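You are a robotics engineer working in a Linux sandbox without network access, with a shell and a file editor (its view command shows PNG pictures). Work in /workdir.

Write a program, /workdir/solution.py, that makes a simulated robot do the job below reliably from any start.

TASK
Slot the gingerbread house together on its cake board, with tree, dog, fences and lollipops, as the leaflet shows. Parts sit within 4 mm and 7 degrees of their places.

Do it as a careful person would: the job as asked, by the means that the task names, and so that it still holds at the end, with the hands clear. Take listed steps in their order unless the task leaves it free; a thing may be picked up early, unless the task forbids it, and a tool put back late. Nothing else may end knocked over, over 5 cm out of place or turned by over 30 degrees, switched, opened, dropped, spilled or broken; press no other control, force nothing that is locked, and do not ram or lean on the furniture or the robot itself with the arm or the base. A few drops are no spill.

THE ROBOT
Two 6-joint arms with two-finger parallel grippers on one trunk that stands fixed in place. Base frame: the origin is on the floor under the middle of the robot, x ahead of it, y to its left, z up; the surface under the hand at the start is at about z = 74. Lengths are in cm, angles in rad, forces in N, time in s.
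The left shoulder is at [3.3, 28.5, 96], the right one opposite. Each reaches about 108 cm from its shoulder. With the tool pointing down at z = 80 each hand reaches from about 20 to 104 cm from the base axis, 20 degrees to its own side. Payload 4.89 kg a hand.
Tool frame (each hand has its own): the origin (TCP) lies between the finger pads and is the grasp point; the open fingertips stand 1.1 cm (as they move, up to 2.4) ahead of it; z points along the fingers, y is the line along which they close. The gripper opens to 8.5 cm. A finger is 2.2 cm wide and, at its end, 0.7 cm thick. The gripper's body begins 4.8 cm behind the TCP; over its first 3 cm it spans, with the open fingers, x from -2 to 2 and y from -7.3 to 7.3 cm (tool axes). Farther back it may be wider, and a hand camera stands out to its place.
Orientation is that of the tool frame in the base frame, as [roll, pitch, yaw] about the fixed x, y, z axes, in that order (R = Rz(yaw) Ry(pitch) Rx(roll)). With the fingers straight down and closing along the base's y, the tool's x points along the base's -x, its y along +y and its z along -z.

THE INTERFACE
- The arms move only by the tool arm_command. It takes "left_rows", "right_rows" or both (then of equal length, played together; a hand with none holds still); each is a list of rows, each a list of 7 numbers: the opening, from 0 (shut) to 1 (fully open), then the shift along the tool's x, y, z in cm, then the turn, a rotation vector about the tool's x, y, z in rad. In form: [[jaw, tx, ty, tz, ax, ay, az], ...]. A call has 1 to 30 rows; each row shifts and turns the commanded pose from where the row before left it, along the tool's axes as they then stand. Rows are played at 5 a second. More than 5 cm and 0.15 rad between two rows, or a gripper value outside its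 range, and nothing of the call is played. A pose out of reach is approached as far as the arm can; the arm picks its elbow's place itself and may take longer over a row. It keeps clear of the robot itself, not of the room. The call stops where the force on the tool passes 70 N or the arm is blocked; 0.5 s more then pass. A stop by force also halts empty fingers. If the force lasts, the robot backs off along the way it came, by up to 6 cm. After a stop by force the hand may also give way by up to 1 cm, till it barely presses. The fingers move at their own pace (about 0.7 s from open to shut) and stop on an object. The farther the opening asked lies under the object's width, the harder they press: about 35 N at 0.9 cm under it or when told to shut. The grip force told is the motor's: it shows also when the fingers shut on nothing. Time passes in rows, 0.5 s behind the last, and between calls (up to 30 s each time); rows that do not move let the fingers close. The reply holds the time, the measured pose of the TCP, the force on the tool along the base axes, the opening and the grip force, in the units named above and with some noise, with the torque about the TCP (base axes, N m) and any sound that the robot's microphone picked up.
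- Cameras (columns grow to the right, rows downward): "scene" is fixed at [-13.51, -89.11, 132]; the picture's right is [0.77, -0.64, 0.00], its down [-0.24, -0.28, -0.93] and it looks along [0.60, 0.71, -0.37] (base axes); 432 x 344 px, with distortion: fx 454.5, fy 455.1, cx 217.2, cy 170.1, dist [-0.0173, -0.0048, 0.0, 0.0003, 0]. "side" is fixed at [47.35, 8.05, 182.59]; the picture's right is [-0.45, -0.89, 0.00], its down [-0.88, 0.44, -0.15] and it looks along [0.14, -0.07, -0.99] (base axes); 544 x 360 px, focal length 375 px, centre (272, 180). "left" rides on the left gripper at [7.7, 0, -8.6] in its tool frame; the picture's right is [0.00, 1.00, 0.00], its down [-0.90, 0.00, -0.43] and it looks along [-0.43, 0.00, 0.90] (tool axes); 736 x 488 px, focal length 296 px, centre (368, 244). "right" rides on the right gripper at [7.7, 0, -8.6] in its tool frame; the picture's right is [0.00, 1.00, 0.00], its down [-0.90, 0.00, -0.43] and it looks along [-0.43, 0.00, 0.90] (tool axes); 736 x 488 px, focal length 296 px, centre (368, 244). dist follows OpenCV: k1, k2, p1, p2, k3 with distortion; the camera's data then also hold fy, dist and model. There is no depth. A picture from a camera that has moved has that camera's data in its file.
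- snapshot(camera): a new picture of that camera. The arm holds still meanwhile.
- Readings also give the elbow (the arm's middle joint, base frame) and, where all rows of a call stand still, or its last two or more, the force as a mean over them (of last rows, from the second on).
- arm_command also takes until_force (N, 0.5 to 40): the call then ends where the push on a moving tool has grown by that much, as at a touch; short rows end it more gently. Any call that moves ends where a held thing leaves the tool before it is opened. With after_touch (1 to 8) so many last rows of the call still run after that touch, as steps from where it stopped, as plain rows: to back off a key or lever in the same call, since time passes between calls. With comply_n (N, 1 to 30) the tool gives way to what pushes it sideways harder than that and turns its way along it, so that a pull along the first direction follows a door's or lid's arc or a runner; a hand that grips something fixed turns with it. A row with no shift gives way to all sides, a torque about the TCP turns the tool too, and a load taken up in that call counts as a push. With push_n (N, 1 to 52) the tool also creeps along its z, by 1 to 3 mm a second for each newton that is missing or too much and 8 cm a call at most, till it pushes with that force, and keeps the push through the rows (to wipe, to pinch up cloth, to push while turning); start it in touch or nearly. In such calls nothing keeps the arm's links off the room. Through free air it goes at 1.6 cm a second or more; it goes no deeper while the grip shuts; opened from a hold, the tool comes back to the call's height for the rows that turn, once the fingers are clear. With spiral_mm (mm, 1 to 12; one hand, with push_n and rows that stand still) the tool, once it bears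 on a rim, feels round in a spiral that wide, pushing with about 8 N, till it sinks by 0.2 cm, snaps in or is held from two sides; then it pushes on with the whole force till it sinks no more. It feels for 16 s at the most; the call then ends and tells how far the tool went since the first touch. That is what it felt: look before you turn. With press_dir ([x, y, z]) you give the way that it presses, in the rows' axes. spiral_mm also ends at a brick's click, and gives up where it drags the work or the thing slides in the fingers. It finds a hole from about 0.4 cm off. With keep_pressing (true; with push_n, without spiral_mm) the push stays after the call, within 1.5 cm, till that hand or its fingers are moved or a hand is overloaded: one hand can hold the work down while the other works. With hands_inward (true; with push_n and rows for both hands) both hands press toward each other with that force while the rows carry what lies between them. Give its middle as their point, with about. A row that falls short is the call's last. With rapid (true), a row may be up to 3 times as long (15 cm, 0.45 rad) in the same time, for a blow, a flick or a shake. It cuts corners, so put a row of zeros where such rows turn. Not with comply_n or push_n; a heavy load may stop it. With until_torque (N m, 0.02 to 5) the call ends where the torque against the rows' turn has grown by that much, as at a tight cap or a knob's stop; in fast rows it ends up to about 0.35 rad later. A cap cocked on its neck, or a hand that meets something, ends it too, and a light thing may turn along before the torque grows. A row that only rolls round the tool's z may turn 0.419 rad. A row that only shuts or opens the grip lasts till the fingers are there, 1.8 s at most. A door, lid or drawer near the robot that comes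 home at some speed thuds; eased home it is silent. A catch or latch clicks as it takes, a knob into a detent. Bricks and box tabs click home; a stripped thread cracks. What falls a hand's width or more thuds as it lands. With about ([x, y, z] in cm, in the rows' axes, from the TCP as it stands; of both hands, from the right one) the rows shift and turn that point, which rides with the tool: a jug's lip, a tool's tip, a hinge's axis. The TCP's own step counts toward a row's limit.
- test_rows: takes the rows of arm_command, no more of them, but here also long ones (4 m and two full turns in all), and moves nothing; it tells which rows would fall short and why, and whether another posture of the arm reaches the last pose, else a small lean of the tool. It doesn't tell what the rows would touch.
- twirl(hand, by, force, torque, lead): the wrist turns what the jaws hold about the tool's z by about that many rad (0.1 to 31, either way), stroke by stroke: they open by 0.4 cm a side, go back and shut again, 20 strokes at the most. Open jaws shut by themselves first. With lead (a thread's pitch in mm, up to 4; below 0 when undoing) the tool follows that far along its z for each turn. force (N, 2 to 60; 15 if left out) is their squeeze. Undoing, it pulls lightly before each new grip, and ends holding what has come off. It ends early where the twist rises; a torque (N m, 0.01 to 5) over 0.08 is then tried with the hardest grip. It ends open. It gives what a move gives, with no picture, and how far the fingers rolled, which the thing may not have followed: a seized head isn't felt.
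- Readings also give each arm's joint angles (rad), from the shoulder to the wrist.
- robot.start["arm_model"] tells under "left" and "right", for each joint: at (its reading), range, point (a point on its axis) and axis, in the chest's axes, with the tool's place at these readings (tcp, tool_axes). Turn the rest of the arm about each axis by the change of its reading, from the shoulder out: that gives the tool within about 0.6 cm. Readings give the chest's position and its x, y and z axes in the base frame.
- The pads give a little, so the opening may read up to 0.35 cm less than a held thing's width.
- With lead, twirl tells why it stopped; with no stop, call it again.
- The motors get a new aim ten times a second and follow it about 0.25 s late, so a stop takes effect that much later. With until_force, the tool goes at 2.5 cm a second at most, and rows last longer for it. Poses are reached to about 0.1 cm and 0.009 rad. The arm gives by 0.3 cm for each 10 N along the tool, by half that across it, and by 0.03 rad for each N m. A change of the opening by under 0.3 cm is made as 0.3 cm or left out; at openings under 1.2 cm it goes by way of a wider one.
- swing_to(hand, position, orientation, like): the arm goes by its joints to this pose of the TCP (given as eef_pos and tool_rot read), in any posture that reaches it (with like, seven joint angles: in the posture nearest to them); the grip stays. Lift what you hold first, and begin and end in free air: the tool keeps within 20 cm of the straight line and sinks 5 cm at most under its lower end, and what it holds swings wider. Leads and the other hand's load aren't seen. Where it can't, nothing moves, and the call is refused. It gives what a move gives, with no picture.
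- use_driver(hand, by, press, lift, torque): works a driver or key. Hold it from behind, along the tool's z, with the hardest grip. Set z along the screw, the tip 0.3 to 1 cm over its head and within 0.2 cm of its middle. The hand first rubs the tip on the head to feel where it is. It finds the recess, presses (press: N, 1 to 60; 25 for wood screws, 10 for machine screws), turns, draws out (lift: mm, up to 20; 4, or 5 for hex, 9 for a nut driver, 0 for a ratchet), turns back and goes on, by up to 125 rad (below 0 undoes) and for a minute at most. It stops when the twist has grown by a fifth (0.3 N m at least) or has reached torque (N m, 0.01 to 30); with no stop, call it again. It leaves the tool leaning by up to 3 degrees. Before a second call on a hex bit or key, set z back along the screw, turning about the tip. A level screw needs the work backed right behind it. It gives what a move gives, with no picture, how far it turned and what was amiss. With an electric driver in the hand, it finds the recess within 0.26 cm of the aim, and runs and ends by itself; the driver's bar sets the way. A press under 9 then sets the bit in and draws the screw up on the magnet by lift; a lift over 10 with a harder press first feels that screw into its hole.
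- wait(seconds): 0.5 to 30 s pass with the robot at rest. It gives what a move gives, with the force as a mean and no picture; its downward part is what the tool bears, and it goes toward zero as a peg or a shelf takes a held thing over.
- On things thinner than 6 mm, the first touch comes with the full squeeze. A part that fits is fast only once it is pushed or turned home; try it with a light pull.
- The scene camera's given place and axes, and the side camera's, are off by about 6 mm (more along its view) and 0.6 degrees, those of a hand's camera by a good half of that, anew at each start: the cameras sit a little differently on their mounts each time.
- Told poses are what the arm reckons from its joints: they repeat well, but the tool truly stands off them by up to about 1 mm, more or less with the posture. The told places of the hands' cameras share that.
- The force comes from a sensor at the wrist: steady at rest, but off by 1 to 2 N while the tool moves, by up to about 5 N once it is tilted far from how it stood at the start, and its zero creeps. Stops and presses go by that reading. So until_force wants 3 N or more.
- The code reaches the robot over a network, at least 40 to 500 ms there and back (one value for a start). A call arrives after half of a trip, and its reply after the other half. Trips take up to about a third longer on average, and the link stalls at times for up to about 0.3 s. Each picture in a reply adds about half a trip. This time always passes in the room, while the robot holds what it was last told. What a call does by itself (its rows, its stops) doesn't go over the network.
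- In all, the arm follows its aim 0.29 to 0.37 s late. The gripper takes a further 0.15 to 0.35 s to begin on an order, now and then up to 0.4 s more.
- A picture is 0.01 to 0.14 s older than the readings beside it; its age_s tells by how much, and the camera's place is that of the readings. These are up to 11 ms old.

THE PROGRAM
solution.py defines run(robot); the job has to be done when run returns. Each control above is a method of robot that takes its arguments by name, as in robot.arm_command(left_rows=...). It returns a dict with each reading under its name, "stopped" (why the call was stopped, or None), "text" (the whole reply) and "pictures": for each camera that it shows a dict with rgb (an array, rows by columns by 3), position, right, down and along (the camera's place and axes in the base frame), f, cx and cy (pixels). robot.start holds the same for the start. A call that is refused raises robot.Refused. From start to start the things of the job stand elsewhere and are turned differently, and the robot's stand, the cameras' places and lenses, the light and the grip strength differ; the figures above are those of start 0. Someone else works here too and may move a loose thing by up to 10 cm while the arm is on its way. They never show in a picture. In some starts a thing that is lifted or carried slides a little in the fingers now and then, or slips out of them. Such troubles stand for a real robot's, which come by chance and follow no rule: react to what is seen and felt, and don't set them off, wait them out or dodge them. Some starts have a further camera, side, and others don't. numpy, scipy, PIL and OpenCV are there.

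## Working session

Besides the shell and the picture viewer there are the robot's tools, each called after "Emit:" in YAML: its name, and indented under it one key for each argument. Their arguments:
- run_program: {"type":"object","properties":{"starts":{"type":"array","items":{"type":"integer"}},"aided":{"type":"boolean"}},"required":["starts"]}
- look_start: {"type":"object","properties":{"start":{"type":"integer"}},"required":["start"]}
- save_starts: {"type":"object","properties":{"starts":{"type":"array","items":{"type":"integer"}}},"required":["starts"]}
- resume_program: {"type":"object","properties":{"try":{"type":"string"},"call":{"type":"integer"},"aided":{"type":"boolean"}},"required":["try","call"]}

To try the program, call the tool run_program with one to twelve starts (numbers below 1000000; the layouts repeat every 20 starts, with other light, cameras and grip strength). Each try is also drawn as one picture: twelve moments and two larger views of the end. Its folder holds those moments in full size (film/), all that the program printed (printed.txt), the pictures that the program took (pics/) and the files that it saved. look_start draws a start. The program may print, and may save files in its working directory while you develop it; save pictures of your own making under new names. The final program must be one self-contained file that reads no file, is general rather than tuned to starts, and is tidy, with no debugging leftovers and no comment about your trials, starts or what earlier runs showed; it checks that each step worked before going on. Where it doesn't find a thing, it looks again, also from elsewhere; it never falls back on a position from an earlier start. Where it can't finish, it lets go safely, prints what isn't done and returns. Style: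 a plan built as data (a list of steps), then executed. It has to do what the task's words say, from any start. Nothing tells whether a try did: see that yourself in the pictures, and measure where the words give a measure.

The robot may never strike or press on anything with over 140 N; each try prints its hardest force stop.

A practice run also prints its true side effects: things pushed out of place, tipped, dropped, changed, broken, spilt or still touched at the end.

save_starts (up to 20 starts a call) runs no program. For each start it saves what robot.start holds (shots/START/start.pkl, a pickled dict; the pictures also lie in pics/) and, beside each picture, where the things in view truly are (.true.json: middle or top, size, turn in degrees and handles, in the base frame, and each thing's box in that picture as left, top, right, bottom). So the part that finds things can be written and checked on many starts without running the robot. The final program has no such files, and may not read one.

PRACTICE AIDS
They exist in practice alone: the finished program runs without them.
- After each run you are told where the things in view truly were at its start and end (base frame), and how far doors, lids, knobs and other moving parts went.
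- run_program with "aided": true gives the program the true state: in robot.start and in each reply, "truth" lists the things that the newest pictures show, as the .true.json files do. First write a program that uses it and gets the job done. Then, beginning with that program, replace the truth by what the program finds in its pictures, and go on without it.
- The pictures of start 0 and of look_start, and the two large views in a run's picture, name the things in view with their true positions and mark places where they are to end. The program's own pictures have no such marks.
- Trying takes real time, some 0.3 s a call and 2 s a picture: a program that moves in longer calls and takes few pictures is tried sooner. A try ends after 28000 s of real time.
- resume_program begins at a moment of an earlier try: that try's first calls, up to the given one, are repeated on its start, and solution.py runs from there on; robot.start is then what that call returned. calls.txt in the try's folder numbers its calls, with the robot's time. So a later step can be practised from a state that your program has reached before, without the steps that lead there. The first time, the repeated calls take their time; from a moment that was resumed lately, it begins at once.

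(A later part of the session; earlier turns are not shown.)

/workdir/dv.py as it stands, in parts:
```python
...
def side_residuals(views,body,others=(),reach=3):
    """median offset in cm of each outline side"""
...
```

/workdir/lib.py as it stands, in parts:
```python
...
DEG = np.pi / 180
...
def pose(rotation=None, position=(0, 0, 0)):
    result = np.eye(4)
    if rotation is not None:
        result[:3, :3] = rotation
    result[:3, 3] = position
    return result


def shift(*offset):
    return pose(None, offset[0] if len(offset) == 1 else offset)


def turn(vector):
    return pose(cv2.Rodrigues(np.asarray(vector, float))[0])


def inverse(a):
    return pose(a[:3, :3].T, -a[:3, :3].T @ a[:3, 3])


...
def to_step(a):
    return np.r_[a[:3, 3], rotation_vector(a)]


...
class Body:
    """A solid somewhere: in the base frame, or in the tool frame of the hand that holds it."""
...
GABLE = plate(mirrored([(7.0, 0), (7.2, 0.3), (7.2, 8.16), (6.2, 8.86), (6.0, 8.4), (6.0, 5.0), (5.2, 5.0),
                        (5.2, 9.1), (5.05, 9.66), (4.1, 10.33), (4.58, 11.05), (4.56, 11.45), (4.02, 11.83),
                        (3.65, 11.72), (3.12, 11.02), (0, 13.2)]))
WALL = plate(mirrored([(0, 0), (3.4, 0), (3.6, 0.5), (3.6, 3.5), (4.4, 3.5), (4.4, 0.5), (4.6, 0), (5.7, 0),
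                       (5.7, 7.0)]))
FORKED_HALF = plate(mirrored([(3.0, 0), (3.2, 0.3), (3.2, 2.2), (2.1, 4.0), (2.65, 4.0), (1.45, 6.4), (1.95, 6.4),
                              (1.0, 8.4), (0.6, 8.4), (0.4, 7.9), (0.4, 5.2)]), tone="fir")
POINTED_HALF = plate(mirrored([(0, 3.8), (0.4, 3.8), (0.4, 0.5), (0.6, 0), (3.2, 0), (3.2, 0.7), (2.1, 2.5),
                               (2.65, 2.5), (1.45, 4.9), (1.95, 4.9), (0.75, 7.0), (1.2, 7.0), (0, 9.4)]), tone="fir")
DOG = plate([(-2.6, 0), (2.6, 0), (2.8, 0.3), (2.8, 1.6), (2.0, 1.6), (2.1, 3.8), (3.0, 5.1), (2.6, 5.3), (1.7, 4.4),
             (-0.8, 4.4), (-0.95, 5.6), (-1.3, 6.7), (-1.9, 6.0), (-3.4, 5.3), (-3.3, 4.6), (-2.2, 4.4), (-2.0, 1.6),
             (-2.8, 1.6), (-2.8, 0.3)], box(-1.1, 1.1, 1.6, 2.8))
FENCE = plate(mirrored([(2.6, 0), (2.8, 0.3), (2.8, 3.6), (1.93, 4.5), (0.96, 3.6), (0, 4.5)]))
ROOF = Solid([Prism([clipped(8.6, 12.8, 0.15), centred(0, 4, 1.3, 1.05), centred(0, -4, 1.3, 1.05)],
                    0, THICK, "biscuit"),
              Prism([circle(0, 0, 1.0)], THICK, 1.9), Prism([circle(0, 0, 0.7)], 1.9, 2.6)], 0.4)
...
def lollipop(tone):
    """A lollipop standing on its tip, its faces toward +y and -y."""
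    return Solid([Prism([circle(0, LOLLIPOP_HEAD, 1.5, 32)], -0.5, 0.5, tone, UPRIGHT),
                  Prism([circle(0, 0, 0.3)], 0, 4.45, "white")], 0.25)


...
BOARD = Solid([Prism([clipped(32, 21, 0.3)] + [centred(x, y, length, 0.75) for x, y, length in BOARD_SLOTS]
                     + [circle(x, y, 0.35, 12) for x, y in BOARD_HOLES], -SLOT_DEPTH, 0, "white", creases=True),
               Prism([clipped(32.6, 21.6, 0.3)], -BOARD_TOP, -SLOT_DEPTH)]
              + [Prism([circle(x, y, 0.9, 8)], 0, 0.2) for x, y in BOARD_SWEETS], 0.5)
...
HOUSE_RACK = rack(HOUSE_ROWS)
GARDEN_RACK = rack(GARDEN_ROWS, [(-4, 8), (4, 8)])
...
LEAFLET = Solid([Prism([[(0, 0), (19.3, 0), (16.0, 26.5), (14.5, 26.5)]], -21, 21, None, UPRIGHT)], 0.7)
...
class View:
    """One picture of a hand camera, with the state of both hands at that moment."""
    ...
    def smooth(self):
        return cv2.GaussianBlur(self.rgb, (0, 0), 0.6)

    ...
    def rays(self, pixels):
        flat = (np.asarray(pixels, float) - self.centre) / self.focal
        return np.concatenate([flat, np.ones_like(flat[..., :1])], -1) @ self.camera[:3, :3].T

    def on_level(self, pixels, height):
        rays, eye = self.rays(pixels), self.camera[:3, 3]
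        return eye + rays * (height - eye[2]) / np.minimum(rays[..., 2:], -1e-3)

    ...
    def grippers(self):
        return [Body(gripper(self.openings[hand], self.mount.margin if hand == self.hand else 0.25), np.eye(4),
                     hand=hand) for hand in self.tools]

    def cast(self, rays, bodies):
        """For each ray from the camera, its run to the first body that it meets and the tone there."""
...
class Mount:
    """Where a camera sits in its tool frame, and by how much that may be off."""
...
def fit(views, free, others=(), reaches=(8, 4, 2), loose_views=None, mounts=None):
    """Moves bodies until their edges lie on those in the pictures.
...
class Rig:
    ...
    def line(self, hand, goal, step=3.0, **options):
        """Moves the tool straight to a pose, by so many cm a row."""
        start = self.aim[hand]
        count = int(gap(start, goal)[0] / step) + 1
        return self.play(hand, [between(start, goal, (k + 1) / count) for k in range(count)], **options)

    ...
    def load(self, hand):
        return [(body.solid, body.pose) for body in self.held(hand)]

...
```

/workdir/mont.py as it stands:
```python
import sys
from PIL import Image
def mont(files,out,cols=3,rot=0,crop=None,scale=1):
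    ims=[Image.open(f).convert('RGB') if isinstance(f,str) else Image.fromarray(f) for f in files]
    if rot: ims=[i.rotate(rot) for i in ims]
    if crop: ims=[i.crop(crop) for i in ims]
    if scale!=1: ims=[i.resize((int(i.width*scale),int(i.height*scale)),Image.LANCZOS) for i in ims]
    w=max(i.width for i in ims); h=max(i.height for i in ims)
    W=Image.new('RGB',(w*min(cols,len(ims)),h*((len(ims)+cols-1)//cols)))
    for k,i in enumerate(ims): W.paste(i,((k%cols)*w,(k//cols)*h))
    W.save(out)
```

Emit:
run_program:
  starts: [1,2,7,10,12,13,16,19]
  aided: true

```text
start 1: the program ran to its end; ended at 69 s after 34 calls; force stops 0; side effects: none; picture: runs/012_start1/film.png
truly, at the start (base frame, cm): cake board middle [63.6, 2.1, 75.3], turned -84.0 degrees; window gable middle [75.5, 30.3, 81.1], turned -99.0 degrees; door gable middle [70.6, 31.0, 81.1], turned -99.0 degrees; gingerbread wall middle [60.7, 32.5, 78.0], turned -99.0 degrees; gingerbread wall middle [65.6, 31.8, 78.0], turned -99.0 degrees; roof panel middle [47.3, 36.5, 75.3], turned 54.0 degrees; roof panel middle [43.2, -25.8, 75.3], turned -179.0 degrees; peppermint stick middle [63.6, -29.2, 76.6], turned 8.0 degrees; forked tree half middle [75.0, -23.8, 78.7], turned -82.0 degrees; pointed tree half middle [76.0, -31.5, 79.2], turned -82.0 degrees; gingerbread dog middle [71.5, -28.0, 77.8], turned -82.0 degrees; gingerbread fence middle [67.1, -24.8, 76.7], turned -82.0 degrees; gingerbread fence middle [68.1, -32.6, 76.7], turned -82.0 degrees; red lollipop middle [53.3, -36.9, 74.5], turned 25.0 degrees; yellow lollipop middle [79.8, -8.7, 74.5], turned -172.0 degrees; biscuit rack middle [68.1, 31.4, 75.0], turned -99.0 degrees
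truly, at the end (base frame, cm): cake board middle [63.6, 2.1, 75.3], turned -84.0 degrees; window gable middle [75.5, 30.3, 81.1], turned -99.0 degrees; door gable middle [70.6, 31.0, 81.1], turned -99.0 degrees; gingerbread wall middle [60.7, 32.5, 78.0], turned -99.0 degrees; gingerbread wall middle [65.6, 31.8, 78.0], turned -99.0 degrees; roof panel middle [47.3, 36.5, 75.3], turned 54.0 degrees; roof panel middle [43.2, -25.8, 75.3], turned -179.0 degrees; peppermint stick middle [63.6, -29.2, 76.6], turned 8.0 degrees; forked tree half middle [75.0, -23.8, 78.7], turned -82.0 degrees; pointed tree half middle [76.0, -31.5, 79.2], turned -82.0 degrees; gingerbread dog middle [71.5, -28.0, 77.8], turned -82.0 degrees; gingerbread fence middle [67.1, -24.8, 76.7], turned -82.0 degrees; gingerbread fence middle [68.1, -32.6, 76.7], turned -82.0 degrees; red lollipop middle [53.3, -36.9, 74.5], turned 25.0 degrees; yellow lollipop middle [79.8, -8.7, 74.5], turned -172.0 degrees; leaflet middle [97.0, 3.7, 87.3], turned -87.0 degrees

start 2: the program ran to its end; ended at 65 s after 32 calls; force stops 0; side effects: none; picture: runs/012_start2/film.png
truly, at the start (base frame, cm): cake board middle [68.8, 13.6, 75.3], turned 177.0 degrees; window gable middle [82.6, 40.6, 81.1], turned -82.0 degrees; door gable middle [77.7, 39.8, 81.1], turned -82.0 degrees; gingerbread wall middle [67.8, 38.4, 78.0], turned -82.0 degrees; gingerbread wall middle [72.7, 39.1, 78.0], turned -82.0 degrees; roof panel middle [53.2, 43.5, 75.3], turned -36.0 degrees; roof panel middle [50.4, -25.4, 75.3], turned 36.0 degrees; peppermint stick middle [69.3, -6.3, 74.7], turned 21.0 degrees; forked tree half middle [74.5, -16.6, 78.7], turned -90.0 degrees; pointed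 tree half middle [74.5, -24.4, 79.2], turned -90.0 degrees; gingerbread dog middle [70.5, -20.3, 77.8], turned -90.0 degrees; gingerbread fence middle [66.5, -16.6, 76.7], turned -90.0 degrees; gingerbread fence middle [66.5, -24.4, 76.7], turned -90.0 degrees; red lollipop middle [63.4, -37.0, 74.5], turned 28.0 degrees; yellow lollipop middle [79.2, -33.8, 74.5], turned 73.0 degrees; biscuit rack middle [75.2, 39.5, 75.0], turned -82.0 degrees
truly, at the end (base frame, cm): cake board middle [68.8, 13.6, 75.3], turned 177.0 degrees; window gable middle [82.6, 40.6, 81.1], turned -82.0 degrees; door gable middle [77.7, 39.8, 81.1], turned -82.0 degrees; gingerbread wall middle [67.8, 38.4, 78.0], turned -82.0 degrees; gingerbread wall middle [72.7, 39.1, 78.0], turned -82.0 degrees; roof panel middle [53.2, 43.5, 75.3], turned -36.0 degrees; roof panel middle [50.4, -25.4, 75.3], turned 36.0 degrees; peppermint stick middle [69.3, -6.3, 74.7], turned 21.0 degrees; forked tree half middle [74.5, -16.6, 78.7], turned -90.0 degrees; pointed tree half middle [74.5, -24.4, 79.2], turned -90.0 degrees; gingerbread dog middle [70.5, -20.3, 77.8], turned -90.0 degrees; gingerbread fence middle [66.5, -16.6, 76.7], turned -90.0 degrees; gingerbread fence middle [66.5, -24.4, 76.7], turned -90.0 degrees; red lollipop middle [63.4, -37.0, 74.5], turned 28.0 degrees; yellow lollipop middle [79.2, -33.8, 74.5], turned 73.0 degrees; leaflet middle [101.1, 12.9, 87.3], turned -96.0 degrees
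right 0 the right hand can't reach where it has to go

start 7: the program ran to its end; ended at 69 s after 32 calls; force stops 0; side effects: none; picture: runs/012_start7/film.png
truly, at the start (base frame, cm): cake board middle [75.5, 6.7, 75.3], turned -89.0 degrees; window gable middle [89.6, 41.4, 81.1], turned -74.0 degrees; door gable middle [84.8, 40.0, 81.1], turned -74.0 degrees; gingerbread wall middle [75.1, 37.3, 78.0], turned -74.0 degrees; gingerbread wall middle [79.9, 38.7, 78.0], turned -74.0 degrees; roof panel middle [58.7, 39.7, 75.3], turned -126.0 degrees; roof panel middle [56.5, -17.5, 75.3], turned -105.0 degrees; peppermint stick middle [62.6, -30.1, 74.7], turned -3.0 degrees; forked tree half middle [79.5, -16.6, 78.7], turned -90.0 degrees; pointed tree half middle [79.5, -24.4, 79.2], turned -90.0 degrees; gingerbread dog middle [75.5, -20.3, 77.8], turned -90.0 degrees; gingerbread fence middle [71.5, -16.6, 76.7], turned -90.0 degrees; gingerbread fence middle [71.5, -24.4, 76.7], turned -90.0 degrees; red lollipop middle [92.4, -29.6, 74.5], turned -132.0 degrees; yellow lollipop middle [94.0, -17.6, 74.5], turned 111.0 degrees; biscuit rack middle [75.5, -20.5, 75.0], turned -90.0 degrees
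truly, at the end (base frame, cm): cake board middle [75.5, 6.7, 75.3], turned -89.0 degrees; window gable middle [89.6, 41.4, 81.1], turned -74.0 degrees; door gable middle [84.8, 40.0, 81.1], turned -74.0 degrees; gingerbread wall middle [75.1, 37.3, 78.0], turned -74.0 degrees; gingerbread wall middle [79.9, 38.7, 78.0], turned -74.0 degrees; roof panel middle [58.7, 39.7, 75.3], turned -126.0 degrees; roof panel middle [56.5, -17.5, 75.3], turned -105.0 degrees; peppermint stick middle [62.6, -30.1, 74.7], turned -3.0 degrees; forked tree half middle [79.5, -16.6, 78.7], turned -90.0 degrees; pointed tree half middle [79.5, -24.4, 79.2], turned -90.0 degrees; gingerbread dog middle [75.5, -20.3, 77.8], turned -90.0 degrees; gingerbread fence middle [71.5, -16.6, 76.7], turned -90.0 degrees; gingerbread fence middle [71.5, -24.4, 76.7], turned -90.0 degrees; red lollipop middle [92.4, -29.6, 74.5], turned -132.0 degrees; yellow lollipop middle [94.0, -17.6, 74.5], turned 111.0 degrees; leaflet middle [107.0, 8.6, 87.3], turned -89.0 degrees
right 0 the right hand can't reach where it has to go

start 10: the program ran to its end; ended at 67 s after 34 calls; force stops 0; side effects: none; picture: runs/012_start10/film.png
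truly, at the start (base frame, cm): cake board middle [69.3, 3.2, 75.3], turned 91.0 degrees; window gable middle [91.7, 33.4, 81.1], turned -106.0 degrees; door gable middle [86.9, 34.8, 81.1], turned -106.0 degrees; gingerbread wall middle [77.3, 37.6, 78.0], turned -106.0 degrees; gingerbread wall middle [82.1, 36.2, 78.0], turned -106.0 degrees; roof panel middle [63.4, 37.5, 75.3], turned -162.0 degrees; roof panel middle [61.9, -25.1, 75.3], turned -10.0 degrees; peppermint stick middle [97.8, -32.3, 74.7], turned 111.0 degrees; forked tree half middle [83.3, -20.5, 78.7], turned -83.0 degrees; pointed tree half middle [84.3, -28.2, 79.2], turned -83.0 degrees; gingerbread dog middle [79.8, -24.6, 77.8], turned -83.0 degrees; gingerbread fence middle [75.4, -21.5, 76.7], turned -83.0 degrees; gingerbread fence middle [76.4, -29.2, 76.7], turned -83.0 degrees; red lollipop middle [100.3, -17.0, 74.5], turned -164.0 degrees; yellow lollipop middle [87.1, -8.7, 74.5], turned -34.0 degrees; biscuit rack middle [79.8, -24.8, 75.0], turned -83.0 degrees
truly, at the end (base frame, cm): cake board middle [69.3, 3.2, 75.3], turned 91.0 degrees; window gable middle [91.7, 33.4, 81.1], turned -106.0 degrees; door gable middle [86.9, 34.8, 81.1], turned -106.0 degrees; gingerbread wall middle [77.3, 37.6, 78.0], turned -106.0 degrees; gingerbread wall middle [82.1, 36.2, 78.0], turned -106.0 degrees; roof panel middle [63.4, 37.5, 75.3], turned -162.0 degrees; roof panel middle [61.9, -25.1, 75.3], turned -10.0 degrees; peppermint stick middle [97.8, -32.3, 74.7], turned 111.0 degrees; forked tree half middle [83.3, -20.5, 78.7], turned -83.0 degrees; pointed tree half middle [84.3, -28.2, 79.2], turned -83.0 degrees; gingerbread dog middle [79.8, -24.6, 77.8], turned -83.0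 degrees; gingerbread fence middle [75.4, -21.5, 76.7], turned -83.0 degrees; gingerbread fence middle [76.4, -29.2, 76.7], turned -83.0 degrees; red lollipop middle [100.3, -17.0, 74.5], turned -164.0 degrees; yellow lollipop middle [87.1, -8.7, 74.5], turned -34.0 degrees; leaflet middle [110.8, 11.9, 87.3], turned -82.0 degrees

start 12: the program ran to its end; ended at 57 s after 28 calls; force stops 0; side effects: none; picture: runs/012_start12/film.png
truly, at the start (base frame, cm): cake board middle [79.1, -10.5, 75.3], turned 4.0 degrees; window gable middle [93.4, 23.4, 81.1], turned -87.0 degrees; door gable middle [88.4, 23.2, 81.1], turned -87.0 degrees; gingerbread wall middle [78.4, 22.6, 78.0], turned -87.0 degrees; gingerbread wall middle [83.4, 22.9, 78.0], turned -87.0 degrees; roof panel middle [65.2, 18.2, 75.3], turned 23.0 degrees; roof panel middle [61.5, -32.0, 75.3], turned -158.0 degrees; peppermint stick middle [77.2, -46.2, 74.7], turned -98.0 degrees; forked tree half middle [84.4, -31.2, 78.7], turned -88.0 degrees; pointed tree half middle [84.6, -39.0, 79.2], turned -88.0 degrees; gingerbread dog middle [80.5, -35.0, 77.8], turned -88.0 degrees; gingerbread fence middle [76.4, -31.4, 76.7], turned -88.0 degrees; gingerbread fence middle [76.6, -39.2, 76.7], turned -88.0 degrees; red lollipop middle [91.7, -35.2, 74.5], turned 171.0 degrees; yellow lollipop middle [98.2, -35.9, 74.5], turned -36.0 degrees; biscuit rack middle [80.5, -35.2, 75.0], turned -88.0 degrees
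truly, at the end (base frame, cm): cake board middle [79.1, -10.5, 75.3], turned 4.0 degrees; window gable middle [93.4, 23.4, 81.1], turned -87.0 degrees; door gable middle [88.4, 23.2, 81.1], turned -87.0 degrees; gingerbread wall middle [78.4, 22.6, 78.0], turned -87.0 degrees; gingerbread wall middle [83.4, 22.9, 78.0], turned -87.0 degrees; roof panel middle [65.2, 18.2, 75.3], turned 23.0 degrees; roof panel middle [61.5, -32.0, 75.3], turned -158.0 degrees; peppermint stick middle [77.2, -46.2, 74.7], turned -98.0 degrees; forked tree half middle [84.4, -31.2, 78.7], turned -88.0 degrees; pointed tree half middle [84.6, -39.0, 79.2], turned -88.0 degrees; gingerbread dog middle [80.5, -35.0, 77.8], turned -88.0 degrees; gingerbread fence middle [76.4, -31.4, 76.7], turned -88.0 degrees; gingerbread fence middle [76.6, -39.2, 76.7], turned -88.0 degrees; red lollipop middle [91.7, -35.2, 74.5], turned 171.0 degrees; yellow lollipop middle [98.2, -35.9, 74.5], turned -36.0 degrees; leaflet middle [107.9, -5.8, 87.3], turned -90.0 degrees
left 0 the left hand can't reach where it has to go
left -110 the left hand can't reach where it has to go
left 40 the left hand can't reach where it has to go
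the left hand can't reach where it has to go

start 13: the program ran to its end; ended at 73 s after 34 calls; force stops 0; side effects: none; picture: runs/012_start13/film.png
truly, at the start (base frame, cm): cake board middle [58.5, 13.6, 75.3], turned -5.0 degrees; window gable middle [79.2, 41.6, 81.1], turned -107.0 degrees; door gable middle [74.5, 43.1, 81.1], turned -107.0 degrees; gingerbread wall middle [64.9, 46.0, 78.0], turned -107.0 degrees; gingerbread wall middle [69.7, 44.5, 78.0], turned -107.0 degrees; roof panel middle [49.9, 40.7, 75.3], turned -77.0 degrees; roof panel middle [46.5, -19.0, 75.3], turned 178.0 degrees; peppermint stick middle [60.6, -23.2, 76.2], turned -52.0 degrees; forked tree half middle [70.7, -8.6, 78.7], turned -89.0 degrees; pointed tree half middle [70.9, -16.4, 79.2], turned -89.0 degrees; gingerbread dog middle [66.8, -12.4, 77.8], turned -89.0 degrees; gingerbread fence middle [62.7, -8.7, 76.7], turned -89.0 degrees; gingerbread fence middle [63.0, -16.5, 76.8], turned -89.0 degrees; red lollipop middle [73.2, -29.2, 74.5], turned 64.0 degrees; yellow lollipop middle [54.7, -31.1, 74.5], turned 67.0 degrees; biscuit rack middle [72.1, 43.8, 75.0], turned -107.0 degrees
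truly, at the end (base frame, cm): cake board middle [58.5, 13.6, 75.3], turned -5.0 degrees; window gable middle [79.2, 41.6, 81.1], turned -107.0 degrees; door gable middle [74.5, 43.1, 81.1], turned -107.0 degrees; gingerbread wall middle [64.9, 46.0, 78.0], turned -107.0 degrees; gingerbread wall middle [69.7, 44.5, 78.0], turned -107.0 degrees; roof panel middle [49.9, 40.7, 75.3], turned -77.0 degrees; roof panel middle [46.5, -19.0, 75.3], turned 178.0 degrees; peppermint stick middle [60.6, -23.2, 76.2], turned -52.0 degrees; forked tree half middle [70.7, -8.6, 78.7], turned -89.0 degrees; pointed tree half middle [70.9, -16.4, 79.2], turned -89.0 degrees; gingerbread dog middle [66.8, -12.4, 77.8], turned -89.0 degrees; gingerbread fence middle [62.7, -8.7, 76.7], turned -89.0 degrees; gingerbread fence middle [63.0, -16.5, 76.8], turned -89.0 degrees; red lollipop middle [73.2, -29.2, 74.5], turned 64.0 degrees; yellow lollipop middle [54.7, -31.1, 74.5], turned 67.0 degrees; leaflet middle [95.6, 8.6, 87.3], turned -94.0 degrees

start 16: the program ran to its end; ended at 69 s after 34 calls; force stops 0; side effects: none; picture: runs/012_start16/film.png
truly, at the start (base frame, cm): cake board middle [74.6, 2.0, 75.3], turned -89.0 degrees; window gable middle [94.1, 33.1, 81.1], turned -96.0 degrees; door gable middle [89.1, 33.6, 81.1], turned -96.0 degrees; gingerbread wall middle [79.2, 34.6, 78.0], turned -96.0 degrees; gingerbread wall middle [84.1, 34.1, 78.0], turned -96.0 degrees; roof panel middle [65.5, 31.2, 75.3], turned 6.0 degrees; roof panel middle [63.8, -31.6, 75.3], turned -66.0 degrees; peppermint stick middle [62.1, -18.1, 74.7], turned 80.0 degrees; forked tree half middle [88.9, -22.8, 78.7], turned -64.0 degrees; pointed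 tree half middle [92.3, -29.9, 79.2], turned -64.0 degrees; gingerbread dog middle [86.9, -27.9, 77.8], turned -64.0 degrees; gingerbread fence middle [81.7, -26.3, 76.7], turned -64.0 degrees; gingerbread fence middle [85.0, -33.3, 76.7], turned -64.0 degrees; red lollipop middle [97.1, -2.4, 74.5], turned -1.0 degrees; yellow lollipop middle [95.8, -11.3, 74.5], turned -98.0 degrees; biscuit rack middle [87.0, -28.1, 75.0], turned -64.0 degrees
truly, at the end (base frame, cm): cake board middle [74.6, 2.0, 75.3], turned -89.0 degrees; window gable middle [94.1, 33.1, 81.1], turned -96.0 degrees; door gable middle [89.1, 33.6, 81.1], turned -96.0 degrees; gingerbread wall middle [79.2, 34.6, 78.0], turned -96.0 degrees; gingerbread wall middle [84.1, 34.1, 78.0], turned -96.0 degrees; roof panel middle [65.5, 31.2, 75.3], turned 6.0 degrees; roof panel middle [63.8, -31.6, 75.3], turned -66.0 degrees; peppermint stick middle [62.1, -18.1, 74.7], turned 80.0 degrees; forked tree half middle [88.9, -22.8, 78.7], turned -64.0 degrees; pointed tree half middle [92.3, -29.9, 79.2], turned -64.0 degrees; gingerbread dog middle [86.9, -27.9, 77.8], turned -64.0 degrees; gingerbread fence middle [81.7, -26.3, 76.7], turned -64.0 degrees; gingerbread fence middle [85.0, -33.3, 76.7], turned -64.0 degrees; red lollipop middle [97.1, -2.4, 74.5], turned -1.0 degrees; yellow lollipop middle [95.8, -11.3, 74.5], turned -98.0 degrees; leaflet middle [112.3, 6.1, 87.3], turned -91.0 degrees

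start 19: the program ran to its end; ended at 73 s after 34 calls; force stops 0; side effects: none; picture: runs/012_start19/film.png
truly, at the start (base frame, cm): cake board middle [70.2, 8.0, 75.3], turned -161.0 degrees; window gable middle [84.6, 33.9, 81.1], turned -122.0 degrees; door gable middle [80.3, 36.5, 81.1], turned -122.0 degrees; gingerbread wall middle [71.8, 41.7, 78.0], turned -122.0 degrees; gingerbread wall middle [76.0, 39.1, 78.0], turned -122.0 degrees; roof panel middle [57.1, 39.4, 75.3], turned -17.0 degrees; roof panel middle [58.3, -30.4, 75.3], turned -3.0 degrees; peppermint stick middle [88.8, -28.1, 74.7], turned 138.0 degrees; forked tree half middle [79.5, -16.6, 78.7], turned -90.0 degrees; pointed tree half middle [79.5, -24.4, 79.2], turned -90.0 degrees; gingerbread dog middle [75.5, -20.3, 77.8], turned -90.0 degrees; gingerbread fence middle [71.5, -16.6, 76.7], turned -90.0 degrees; gingerbread fence middle [71.5, -24.4, 76.7], turned -90.0 degrees; red lollipop middle [89.6, -18.2, 74.5], turned 96.0 degrees; yellow lollipop middle [77.0, -35.0, 74.5], turned -18.0 degrees; biscuit rack middle [75.5, -20.5, 75.0], turned -90.0 degrees
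truly, at the end (base frame, cm): cake board middle [70.2, 8.0, 75.3], turned -161.0 degrees; window gable middle [84.6, 33.9, 81.1], turned -122.0 degrees; door gable middle [80.3, 36.5, 81.1], turned -122.0 degrees; gingerbread wall middle [71.8, 41.7, 78.0], turned -122.0 degrees; gingerbread wall middle [76.0, 39.1, 78.0], turned -122.0 degrees; roof panel middle [57.1, 39.4, 75.3], turned -17.0 degrees; roof panel middle [58.3, -30.4, 75.3], turned -3.0 degrees; peppermint stick middle [88.8, -28.1, 74.7], turned 138.0 degrees; forked tree half middle [79.5, -16.6, 78.7], turned -90.0 degrees; pointed tree half middle [79.5, -24.4, 79.2], turned -90.0 degrees; gingerbread dog middle [75.5, -20.3, 77.8], turned -90.0 degrees; gingerbread fence middle [71.5, -16.6, 76.7], turned -90.0 degrees; gingerbread fence middle [71.5, -24.4, 76.7], turned -90.0 degrees; red lollipop middle [89.6, -18.2, 74.5], turned 96.0 degrees; yellow lollipop middle [77.0, -35.0, 74.5], turned -18.0 degrees; leaflet middle [106.3, 14.5, 87.3], turned -85.0 degrees
```

```bash
cd /workdir; ls runs
```

```text
002_start1
003_start0
004_start0
005_start0
006_start0
007_start0
008_start0
009_start0
012_start1
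012_start10
012_start12
012_start13
012_start16
012_start19
012_start2
012_start7
```

```bash
cd /workdir && cat >> dv.py <<'E'
def logs(run):
    """views of a devrun log, with nominal mounts in .nominal and logged mounts applied"""
    L=pickle.load(open(glob.glob(f'/workdir/runs/{run}')[0]+'/log.pkl','rb')); V=[]; M={}
    for l in L:
        h=l['hand']
        if h not in M: M[h]=Mount(l['mount'].copy()); M[h].nom=l['mount'].copy()
        im=cv2.imdecode(l['rgb'],cv2.IMREAD_COLOR)
        v=View(h,dict(rgb=im,f=l['f'],cx=368,cy=244),l['tools'],l['openings'],M[h]); v.log=l; v.number=len(V); V.append(v)
    return V,M
def u8(v): return v.rgb.astype(np.uint8)
E
cat > t6.py <<'E'
from dv import *
ims=[]
for s in (1,2,7,10,12,13,16,19):
    V,M=logs(f'012_start{s}'); ims.append(u8(V[-1])[::-1,::-1][90:400,150:590])
mont(ims,'pics/a.png',4)
V,M=logs('012_start13'); mont([u8(v)[::-1,::-1] for v in V[:6]],'pics/b.png',2,scale=.9)
E
python3 t6.py
```

```text
(no output)
```

View /workdir/pics/a.png

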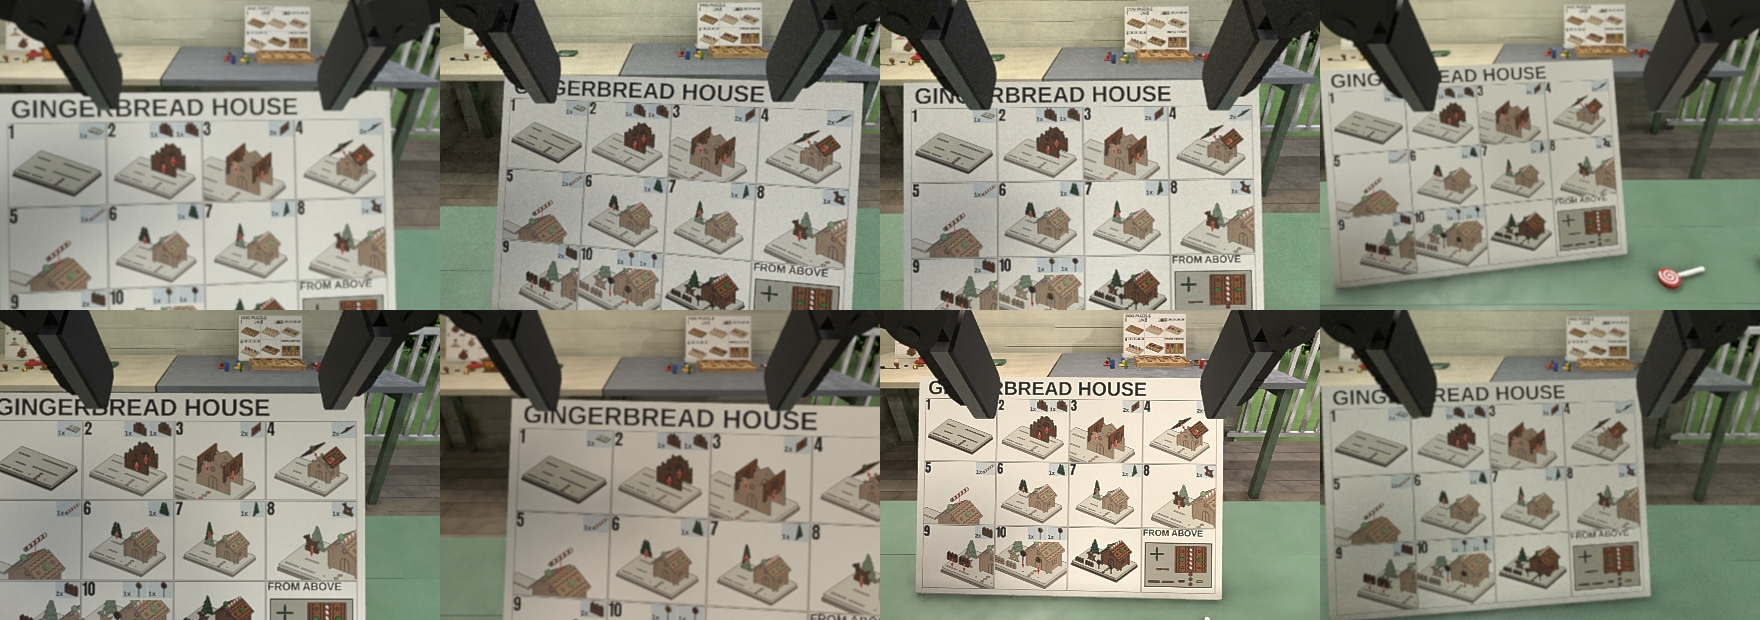

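View /workdir/pics/b.png

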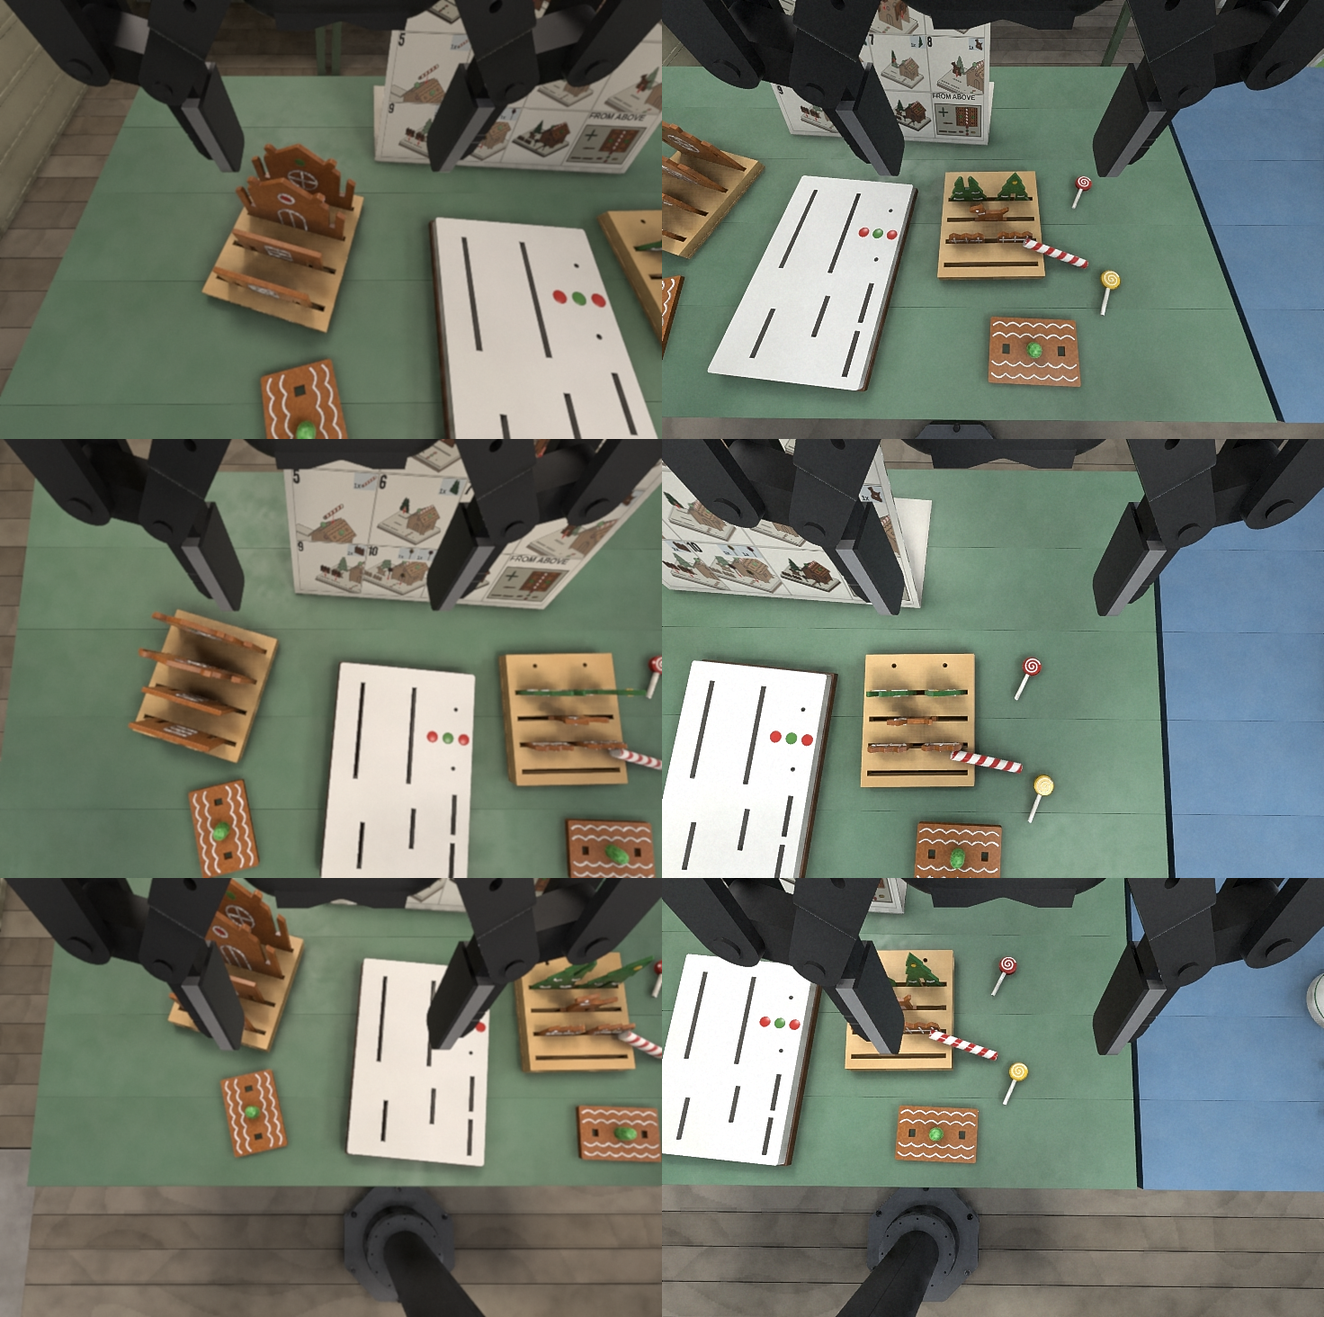

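```bash
cd /workdir && cat > t7.py <<'E'
from dv import *
V,M=logs('012_start13')
for t in V[0].log['truth']+[t for t in V[-1].log['truth'] if t['name']=='leaflet']:
    if any(k in t['name'] for k in('stick','lolli','leaf','rack','door')): print({k:v for k,v in t.items() if k!='box'})
for v in V: print(v.balance, end=' ')
E
python3 t7.py | cut -c1-600
```

```text
{'name': 'door gable', 'centre': [74.5, 43.1, 81.1], 'size': [14.4, 0.7, 13.2], 'yaw': -107.0, 'tilt': 0, 'foot_top_z': [74.5, 87.7]}
{'name': 'peppermint stick', 'centre': [60.6, -23.2, 76.2], 'size': [1.4, 11.0, 1.4], 'yaw': -52.0, 'tilt': 71, 'foot_top_z': [73.8, 78.5]}
{'name': 'red lollipop', 'centre': [73.2, -29.2, 74.5], 'size': [3.0, 1.0, 7.4], 'yaw': 64.0, 'tilt': 90, 'foot_top_z': [74.0, 75.0]}
{'name': 'yellow lollipop', 'centre': [54.7, -31.1, 74.5], 'size': [3.0, 1.0, 7.4], 'yaw': 67.0, 'tilt': 90, 'foot_top_z': [74.0, 75.0]}
{'name': 'biscuit rack', 'centre': [72.1, 43.8, 75.0], 'size': [17.0, 20.0, 2.0], 'yaw': -107.0, 'tilt': 0, 'foot_top_z': [74.0, 76.0]}
{'name': 'leaflet', 'centre': [95.6, 8.6, 87.3], 'size': [42.0, 19.3, 26.5], 'yaw': -94.0, 'tilt': 0, 'foot_top_z': [74.0, 100.5]}
[ 0.044 -0.02   4.652] [-0.006  0.027  4.802] [ 0.041 -0.015  4.731] [-0.002  0.033  4.886] [ 0.045 -0.015  4.783] [-0.004  0.035  4.894] [-0.007  0.027  4.774] [0.005 0.024 4.724] [0.008 0.032 4.777] [-0.011  0.026  4.732] [0.008 0.038 4.757] [ 0.049 -0.015  4.768] [ 0.068 -0.003  4.764] [ 0.052 -0.016  4.776] [ 0.063 -0.     4.761] [ 0.045 -0.018  4.704] [ 0.056 -0.016  4.796] 
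```

```bash
cd /workdir && cat >> dv.py <<'E'
RED,YELLOW=lollipop('red'),lollipop('yellow')
def truth_bodies(T):
    """upright parts, board, roofs and racks from truth"""
    out={}; P=lambda t,z: shift(*t['centre'][:2],z)@turn(t['yaw']*DEG*Z)
    for t in T:
        n=t['name']; k=n
        while k in out: k+="'"
        if n=='cake board': out[k]=Body(BOARD,P(t,76.5),k)
        elif 'gable' in n: out[k]=Body(GABLE,P(t,74.5),k)
        elif 'wall' in n: out[k]=Body(WALL,P(t,74.5),k)
        elif 'roof' in n: out[k]=Body(ROOF,P(t,74),k)
        elif 'forked' in n: out[k]=Body(FORKED_HALF,P(t,74.5),k)
        elif 'pointed' in n: out[k]=Body(POINTED_HALF,P(t,74.5),k)
        elif 'dog' in n: out[k]=Body(DOG,P(t,74.5)@shift(.2,0,0),k)
        elif 'fence' in n: out[k]=Body(FENCE,P(t,74.5),k)
        elif n=='leaflet': out[k]=Body(LEAFLET,P(t,74)@turn(np.pi/2*Z)@shift(-9.65,0,0),k)
    out['house rack']=Body(HOUSE_RACK,out['door gable'].pose@shift(0,-2.5,1.5),'house rack')
    out['garden rack']=Body(GARDEN_RACK,out['gingerbread dog'].pose@shift(0,0,1.5),'garden rack')
    return out
def calibrated(run):
    V,M=logs(run); T=list(V[0].log['truth'])+[t for t in V[-1].log['truth'] if t['name']=='leaflet']
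    B=truth_bodies(T); b=B['cake board']; C=V[:-1]
    d=[.5,.5,.05,.003,.003,.02]; mm=[(M[h],[.5]*3+[.01]*3) for h in M]
    fit(C,{b:d},B.values(),(16,16,8,4,2),mounts=mm)
    for h in M: M[h].margin=.15
    return V,M,B,T
E
cat > t8.py <<'E'
from dv import *
S={}
for s in (1,2,7,10,12,13,16,19):
    V,M,B,T=calibrated(f'012_start{s}')
    print(s,[to_step(inverse(M[h].nom)@M[h].pose).round(3) for h in M],[np.median([v.balance for v in V if v.hand==h],0) for h in M])
    for v in V[2:-1]:
        u,w=np.meshgrid(np.arange(0,736,4),np.arange(0,488,4)); px=np.stack([u,w],-1).reshape(-1,2)
        run,t=v.cast(v.rays(px),list(B.values())+v.grippers()); t=t.reshape(u.shape)
        g=v.on_level(px,74).reshape(*u.shape,3); t[(t=='table')&((g[...,0]<50)|(g[...,0]>90)|(abs(g[...,1])>35))]=''
        for tone in('table','biscuit','wood','fir','white'):
            m=cv2.erode((t==tone).astype(np.uint8),np.ones((3,3)))>0
            c=v.smooth[w[m],u[m]]; c=c*np.exp(-np.r_[v.balance[0],0,v.balance[1]])/np.exp(v.balance[2])
            S.setdefault(tone,[]).append(c)
pickle.dump({k:np.vstack(v) for k,v in S.items()},open('tones.pkl','wb'))
E
python3 t8.py
cat > t9.py <<'E'
from dv import *
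S=pickle.load(open('tones.pkl','rb')); ims=[]
for k,c in S.items():
    hsv=cv2.cvtColor(c[None].astype(np.float32),cv2.COLOR_RGB2HSV)[0]; h=(hsv[:,0]+60)%360-60
    print(k,len(c),'h',np.percentile(h,[2,10,50,90,98]).round(0),'s',np.percentile(hsv[:,1],[2,10,50,90,98]).round(2),'v',np.percentile(hsv[:,2],[2,10,50,90,98]).round(2))
    for a,b,ra,rb in((hsv[:,1],h,(0,1),(-60,200)),(hsv[:,2],h,(0,2.5),(-60,200))):
        H=np.histogram2d(a,b,(100,130),(ra,rb))[0]; H=(np.log1p(H)/np.log1p(H.max())*255).astype(np.uint8)[::-1]
        im=cv2.applyColorMap(cv2.resize(H,None,fx=3,fy=3,interpolation=0),cv2.COLORMAP_JET)[...,::-1].copy()
        for x in range(0,200,30): cv2.line(im,(int((x+60)*1.5),0),(int((x+60)*1.5),300),(255,255,255),1)
        cv2.putText(im,k,(2,14),0,.5,(255,255,255)); ims.append(im)
mont(ims[::2]+ims[1::2],'pics/a.png',5)
E
python3 t9.py
```

```text
1 [array([ 0.163,  0.227, -0.603, -0.   , -0.004, -0.006]), array([ 0.101, -0.292,  0.056,  0.006, -0.004,  0.004])] [array([-0.004,  0.024,  4.877]), array([0.004, 0.018, 4.882])]
2 [array([ 0.152, -0.142,  0.041,  0.001,  0.008,  0.004]), array([-0.112, -0.124,  0.619, -0.006, -0.003,  0.007])] [array([-0.004,  0.016,  4.877]), array([0.026, 0.008, 4.885])]
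7 [array([ 0.059,  0.166,  0.132, -0.008,  0.001,  0.   ]), array([ 0.371,  0.157,  0.561,  0.002, -0.005,  0.004])] [array([ 0.016, -0.008,  4.832]), array([0.025, 0.009, 4.903])]
10 [array([-0.029,  0.154, -0.032, -0.004,  0.006,  0.002]), array([-0.395, -0.129,  0.515, -0.004, -0.004,  0.001])] [array([ 0.014, -0.003,  4.859]), array([0.03 , 0.007, 4.896])]
12 [array([-0.051, -0.211,  0.131, -0.003, -0.007, -0.001]), array([-0.045, -0.196,  0.122, -0.002, -0.004, -0.004])] [array([-0.003,  0.016,  5.026]), array([ 0.001, -0.008,  4.876])]
13 [array([ 0.326, -0.152, -0.087, -0.004, -0.006,  0.002]), array([ 0.189,  0.025,  0.456,  0.002,  0.003, -0.005])] [array([ 0.049, -0.015,  4.764]), array([-0.003,  0.03 ,  4.776])]
16 [array([ 0.094,  0.178, -0.289,  0.002, -0.   , -0.001]), array([ 0.333, -0.264,  0.578, -0.   , -0.   , -0.002])] [array([ 0.053, -0.003,  4.962]), array([0.017, 0.01 , 5.163])]
19 [array([-0.123, -0.059, -0.287, -0.008,  0.004,  0.004]), array([ 0.257, -0.18 ,  0.316,  0.006,  0.002,  0.002])] [array([-0.003, -0.009,  4.811]), array([-0.027,  0.024,  4.909])]
table 390508 h [ 39. 112. 125. 130. 135.] s [0.13 0.16 0.19 0.22 0.23] v [0.61 0.83 1.05 1.16 1.24]
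biscuit 63720 h [23. 24. 26. 30. 55.] s [0.08 0.21 0.57 0.74 0.78] v [0.36 0.58 1.14 1.49 1.81]
wood 70216 h [32. 34. 36. 39. 52.] s [0.31 0.39 0.43 0.48 0.55] v [0.55 0.78 1.37 1.75 1.85]
fir 5372 h [ 58.  81. 101. 113. 118.] s [0.1  0.27 0.46 0.5  0.53] v [0.41 0.52 0.67 0.86 1.27]
white 289943 h [ 37.  46.  66. 115. 159.] s [0.02 0.03 0.05 0.06 0.07] v [1.11 1.52 1.82 1.94 2.02]
```

View /workdir/pics/a.png

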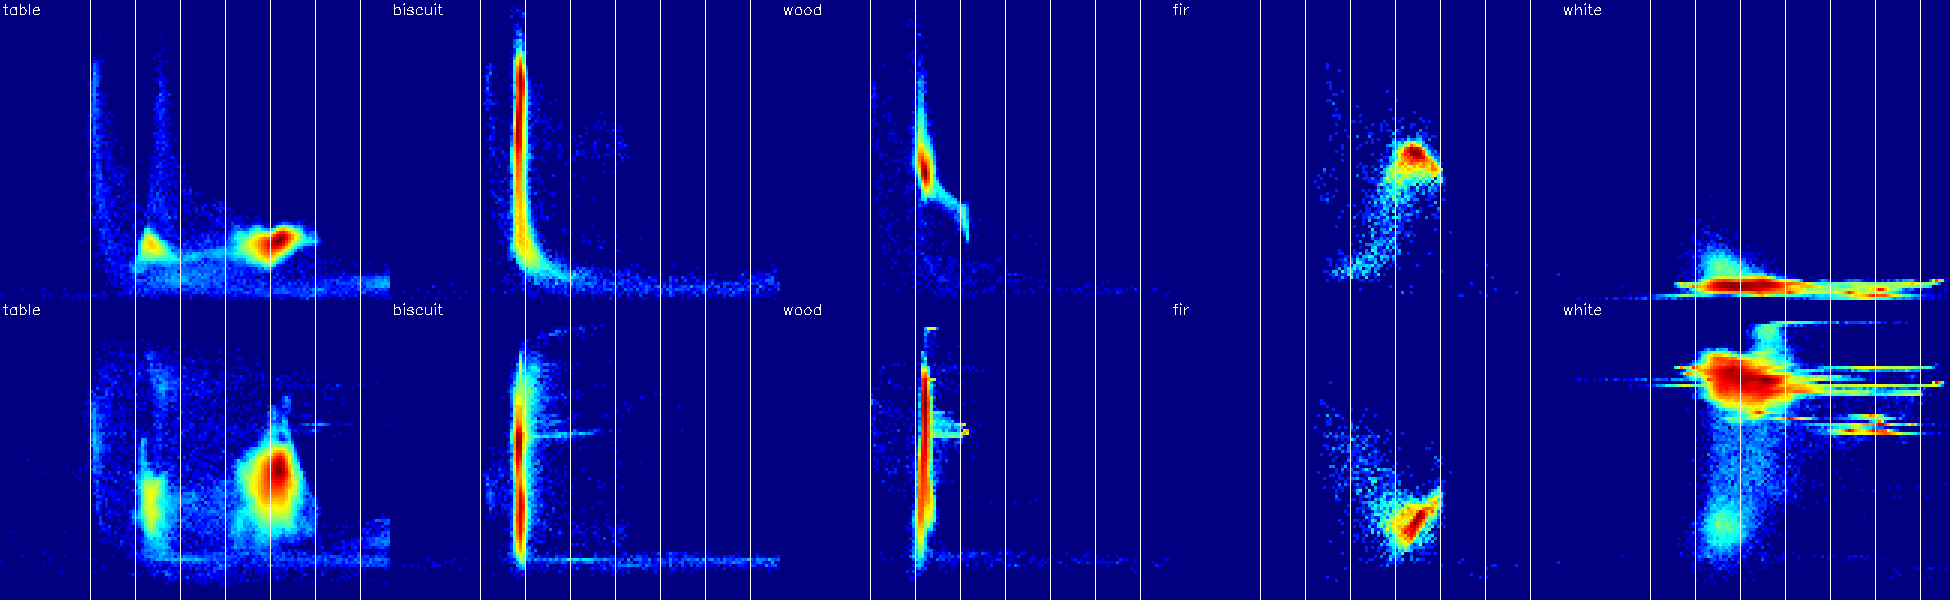

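```bash
cd /workdir && cat > t10.py <<'E'
from dv import *
for s in (1,2,7,10,13,16,19):
    V,M,B,T=calibrated(f'012_start{s}'); b=B['cake board']; C=V[2:-1]
    mm=[(M[h],[.5]*3+[.01]*3) for h in M]
    m=fit(C,{b:[.5,.5,.5,.003,.003,.02]},B.values(),(3,2,2),{v:[.03]*3+[.0005]*3 for v in C},mounts=mm)
    print(s,to_step(b.pose)[:3],m[b].spread,m[b].share)
    R=side_residuals(C,b,B.values())
    if s in(1,13):
        for k,v in sorted(R.items()):
            if len(v)>40: print('   ',[float(x) for x in k[0]],k[1],len(v),np.median([x[0] for x in v]).round(3))
E
python3 t10.py
```

```text
1 [63.65   2.076 76.62 ] [0.014 0.013 0.036 0.001 0.001 0.001] 0.994567901234568
    [-1.0, 0.0, 0.0] -13.25 43 0.06
    [-1.0, 0.0, 0.0] 16.0 533 -0.0
    [0.0, -1.0, 0.0] -7.17 338 0.058
    [0.0, -1.0, 0.0] -5.58 176 0.046
    [0.0, -1.0, 0.0] 0.82 392 0.036
    [0.0, -1.0, 0.0] 1.83 143 0.038
    [0.0, -1.0, 0.0] 7.82 308 0.019
    [0.0, -1.0, 0.0] 10.5 868 0.005
    [0.0, 1.0, 0.0] -8.57 308 0.06
    [0.0, 1.0, 0.0] -2.58 143 0.062
    [0.0, 1.0, 0.0] -1.57 393 0.06
    [0.0, 1.0, 0.0] 4.83 176 0.033
    [0.0, 1.0, 0.0] 6.42 336 0.021
    [0.0, 1.0, 0.0] 10.5 709 0.01
    [1.0, 0.0, 0.0] -1.25 52 0.033
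    [1.0, 0.0, 0.0] 16.0 499 -0.001
2 [68.732 13.541 76.622] [0.014 0.014 0.038 0.001 0.001 0.001] 0.9891304347826086
7 [75.557  6.686 76.666] [0.014 0.013 0.037 0.001 0.001 0.001] 0.9946133128126202
10 [69.276  3.266 76.602] [0.014 0.013 0.036 0.001 0.001 0.001] 0.9984625896822685
13 [58.456 13.687 76.585] [0.013 0.013 0.036 0.001 0.001 0.001] 0.9970506308372932
    [-1.0, 0.0, 0.0] -13.25 48 0.05
    [-1.0, 0.0, 0.0] 16.0 441 -0.003
    [0.0, -1.0, 0.0] -7.17 406 0.044
    [0.0, -1.0, 0.0] -5.58 181 0.036
    [0.0, -1.0, 0.0] 0.82 387 0.025
    [0.0, -1.0, 0.0] 1.83 154 0.021
    [0.0, -1.0, 0.0] 7.82 297 0.012
    [0.0, -1.0, 0.0] 10.5 808 0.009
    [0.0, 1.0, 0.0] -8.57 296 0.024
    [0.0, 1.0, 0.0] -2.58 154 0.023
    [0.0, 1.0, 0.0] -1.57 381 0.027
    [0.0, 1.0, 0.0] 4.83 180 0.004
    [0.0, 1.0, 0.0] 6.42 406 0.017
    [0.0, 1.0, 0.0] 10.5 812 0.007
    [1.0, 0.0, 0.0] -1.25 56 0.01
    [1.0, 0.0, 0.0] 16.0 429 -0.005
16 [74.647  1.962 76.58 ] [0.014 0.013 0.037 0.001 0.001 0.001] 0.972588480222068
19 [70.188  8.024 76.639] [0.013 0.013 0.037 0.001 0.001 0.001] 0.9966307277628033
```

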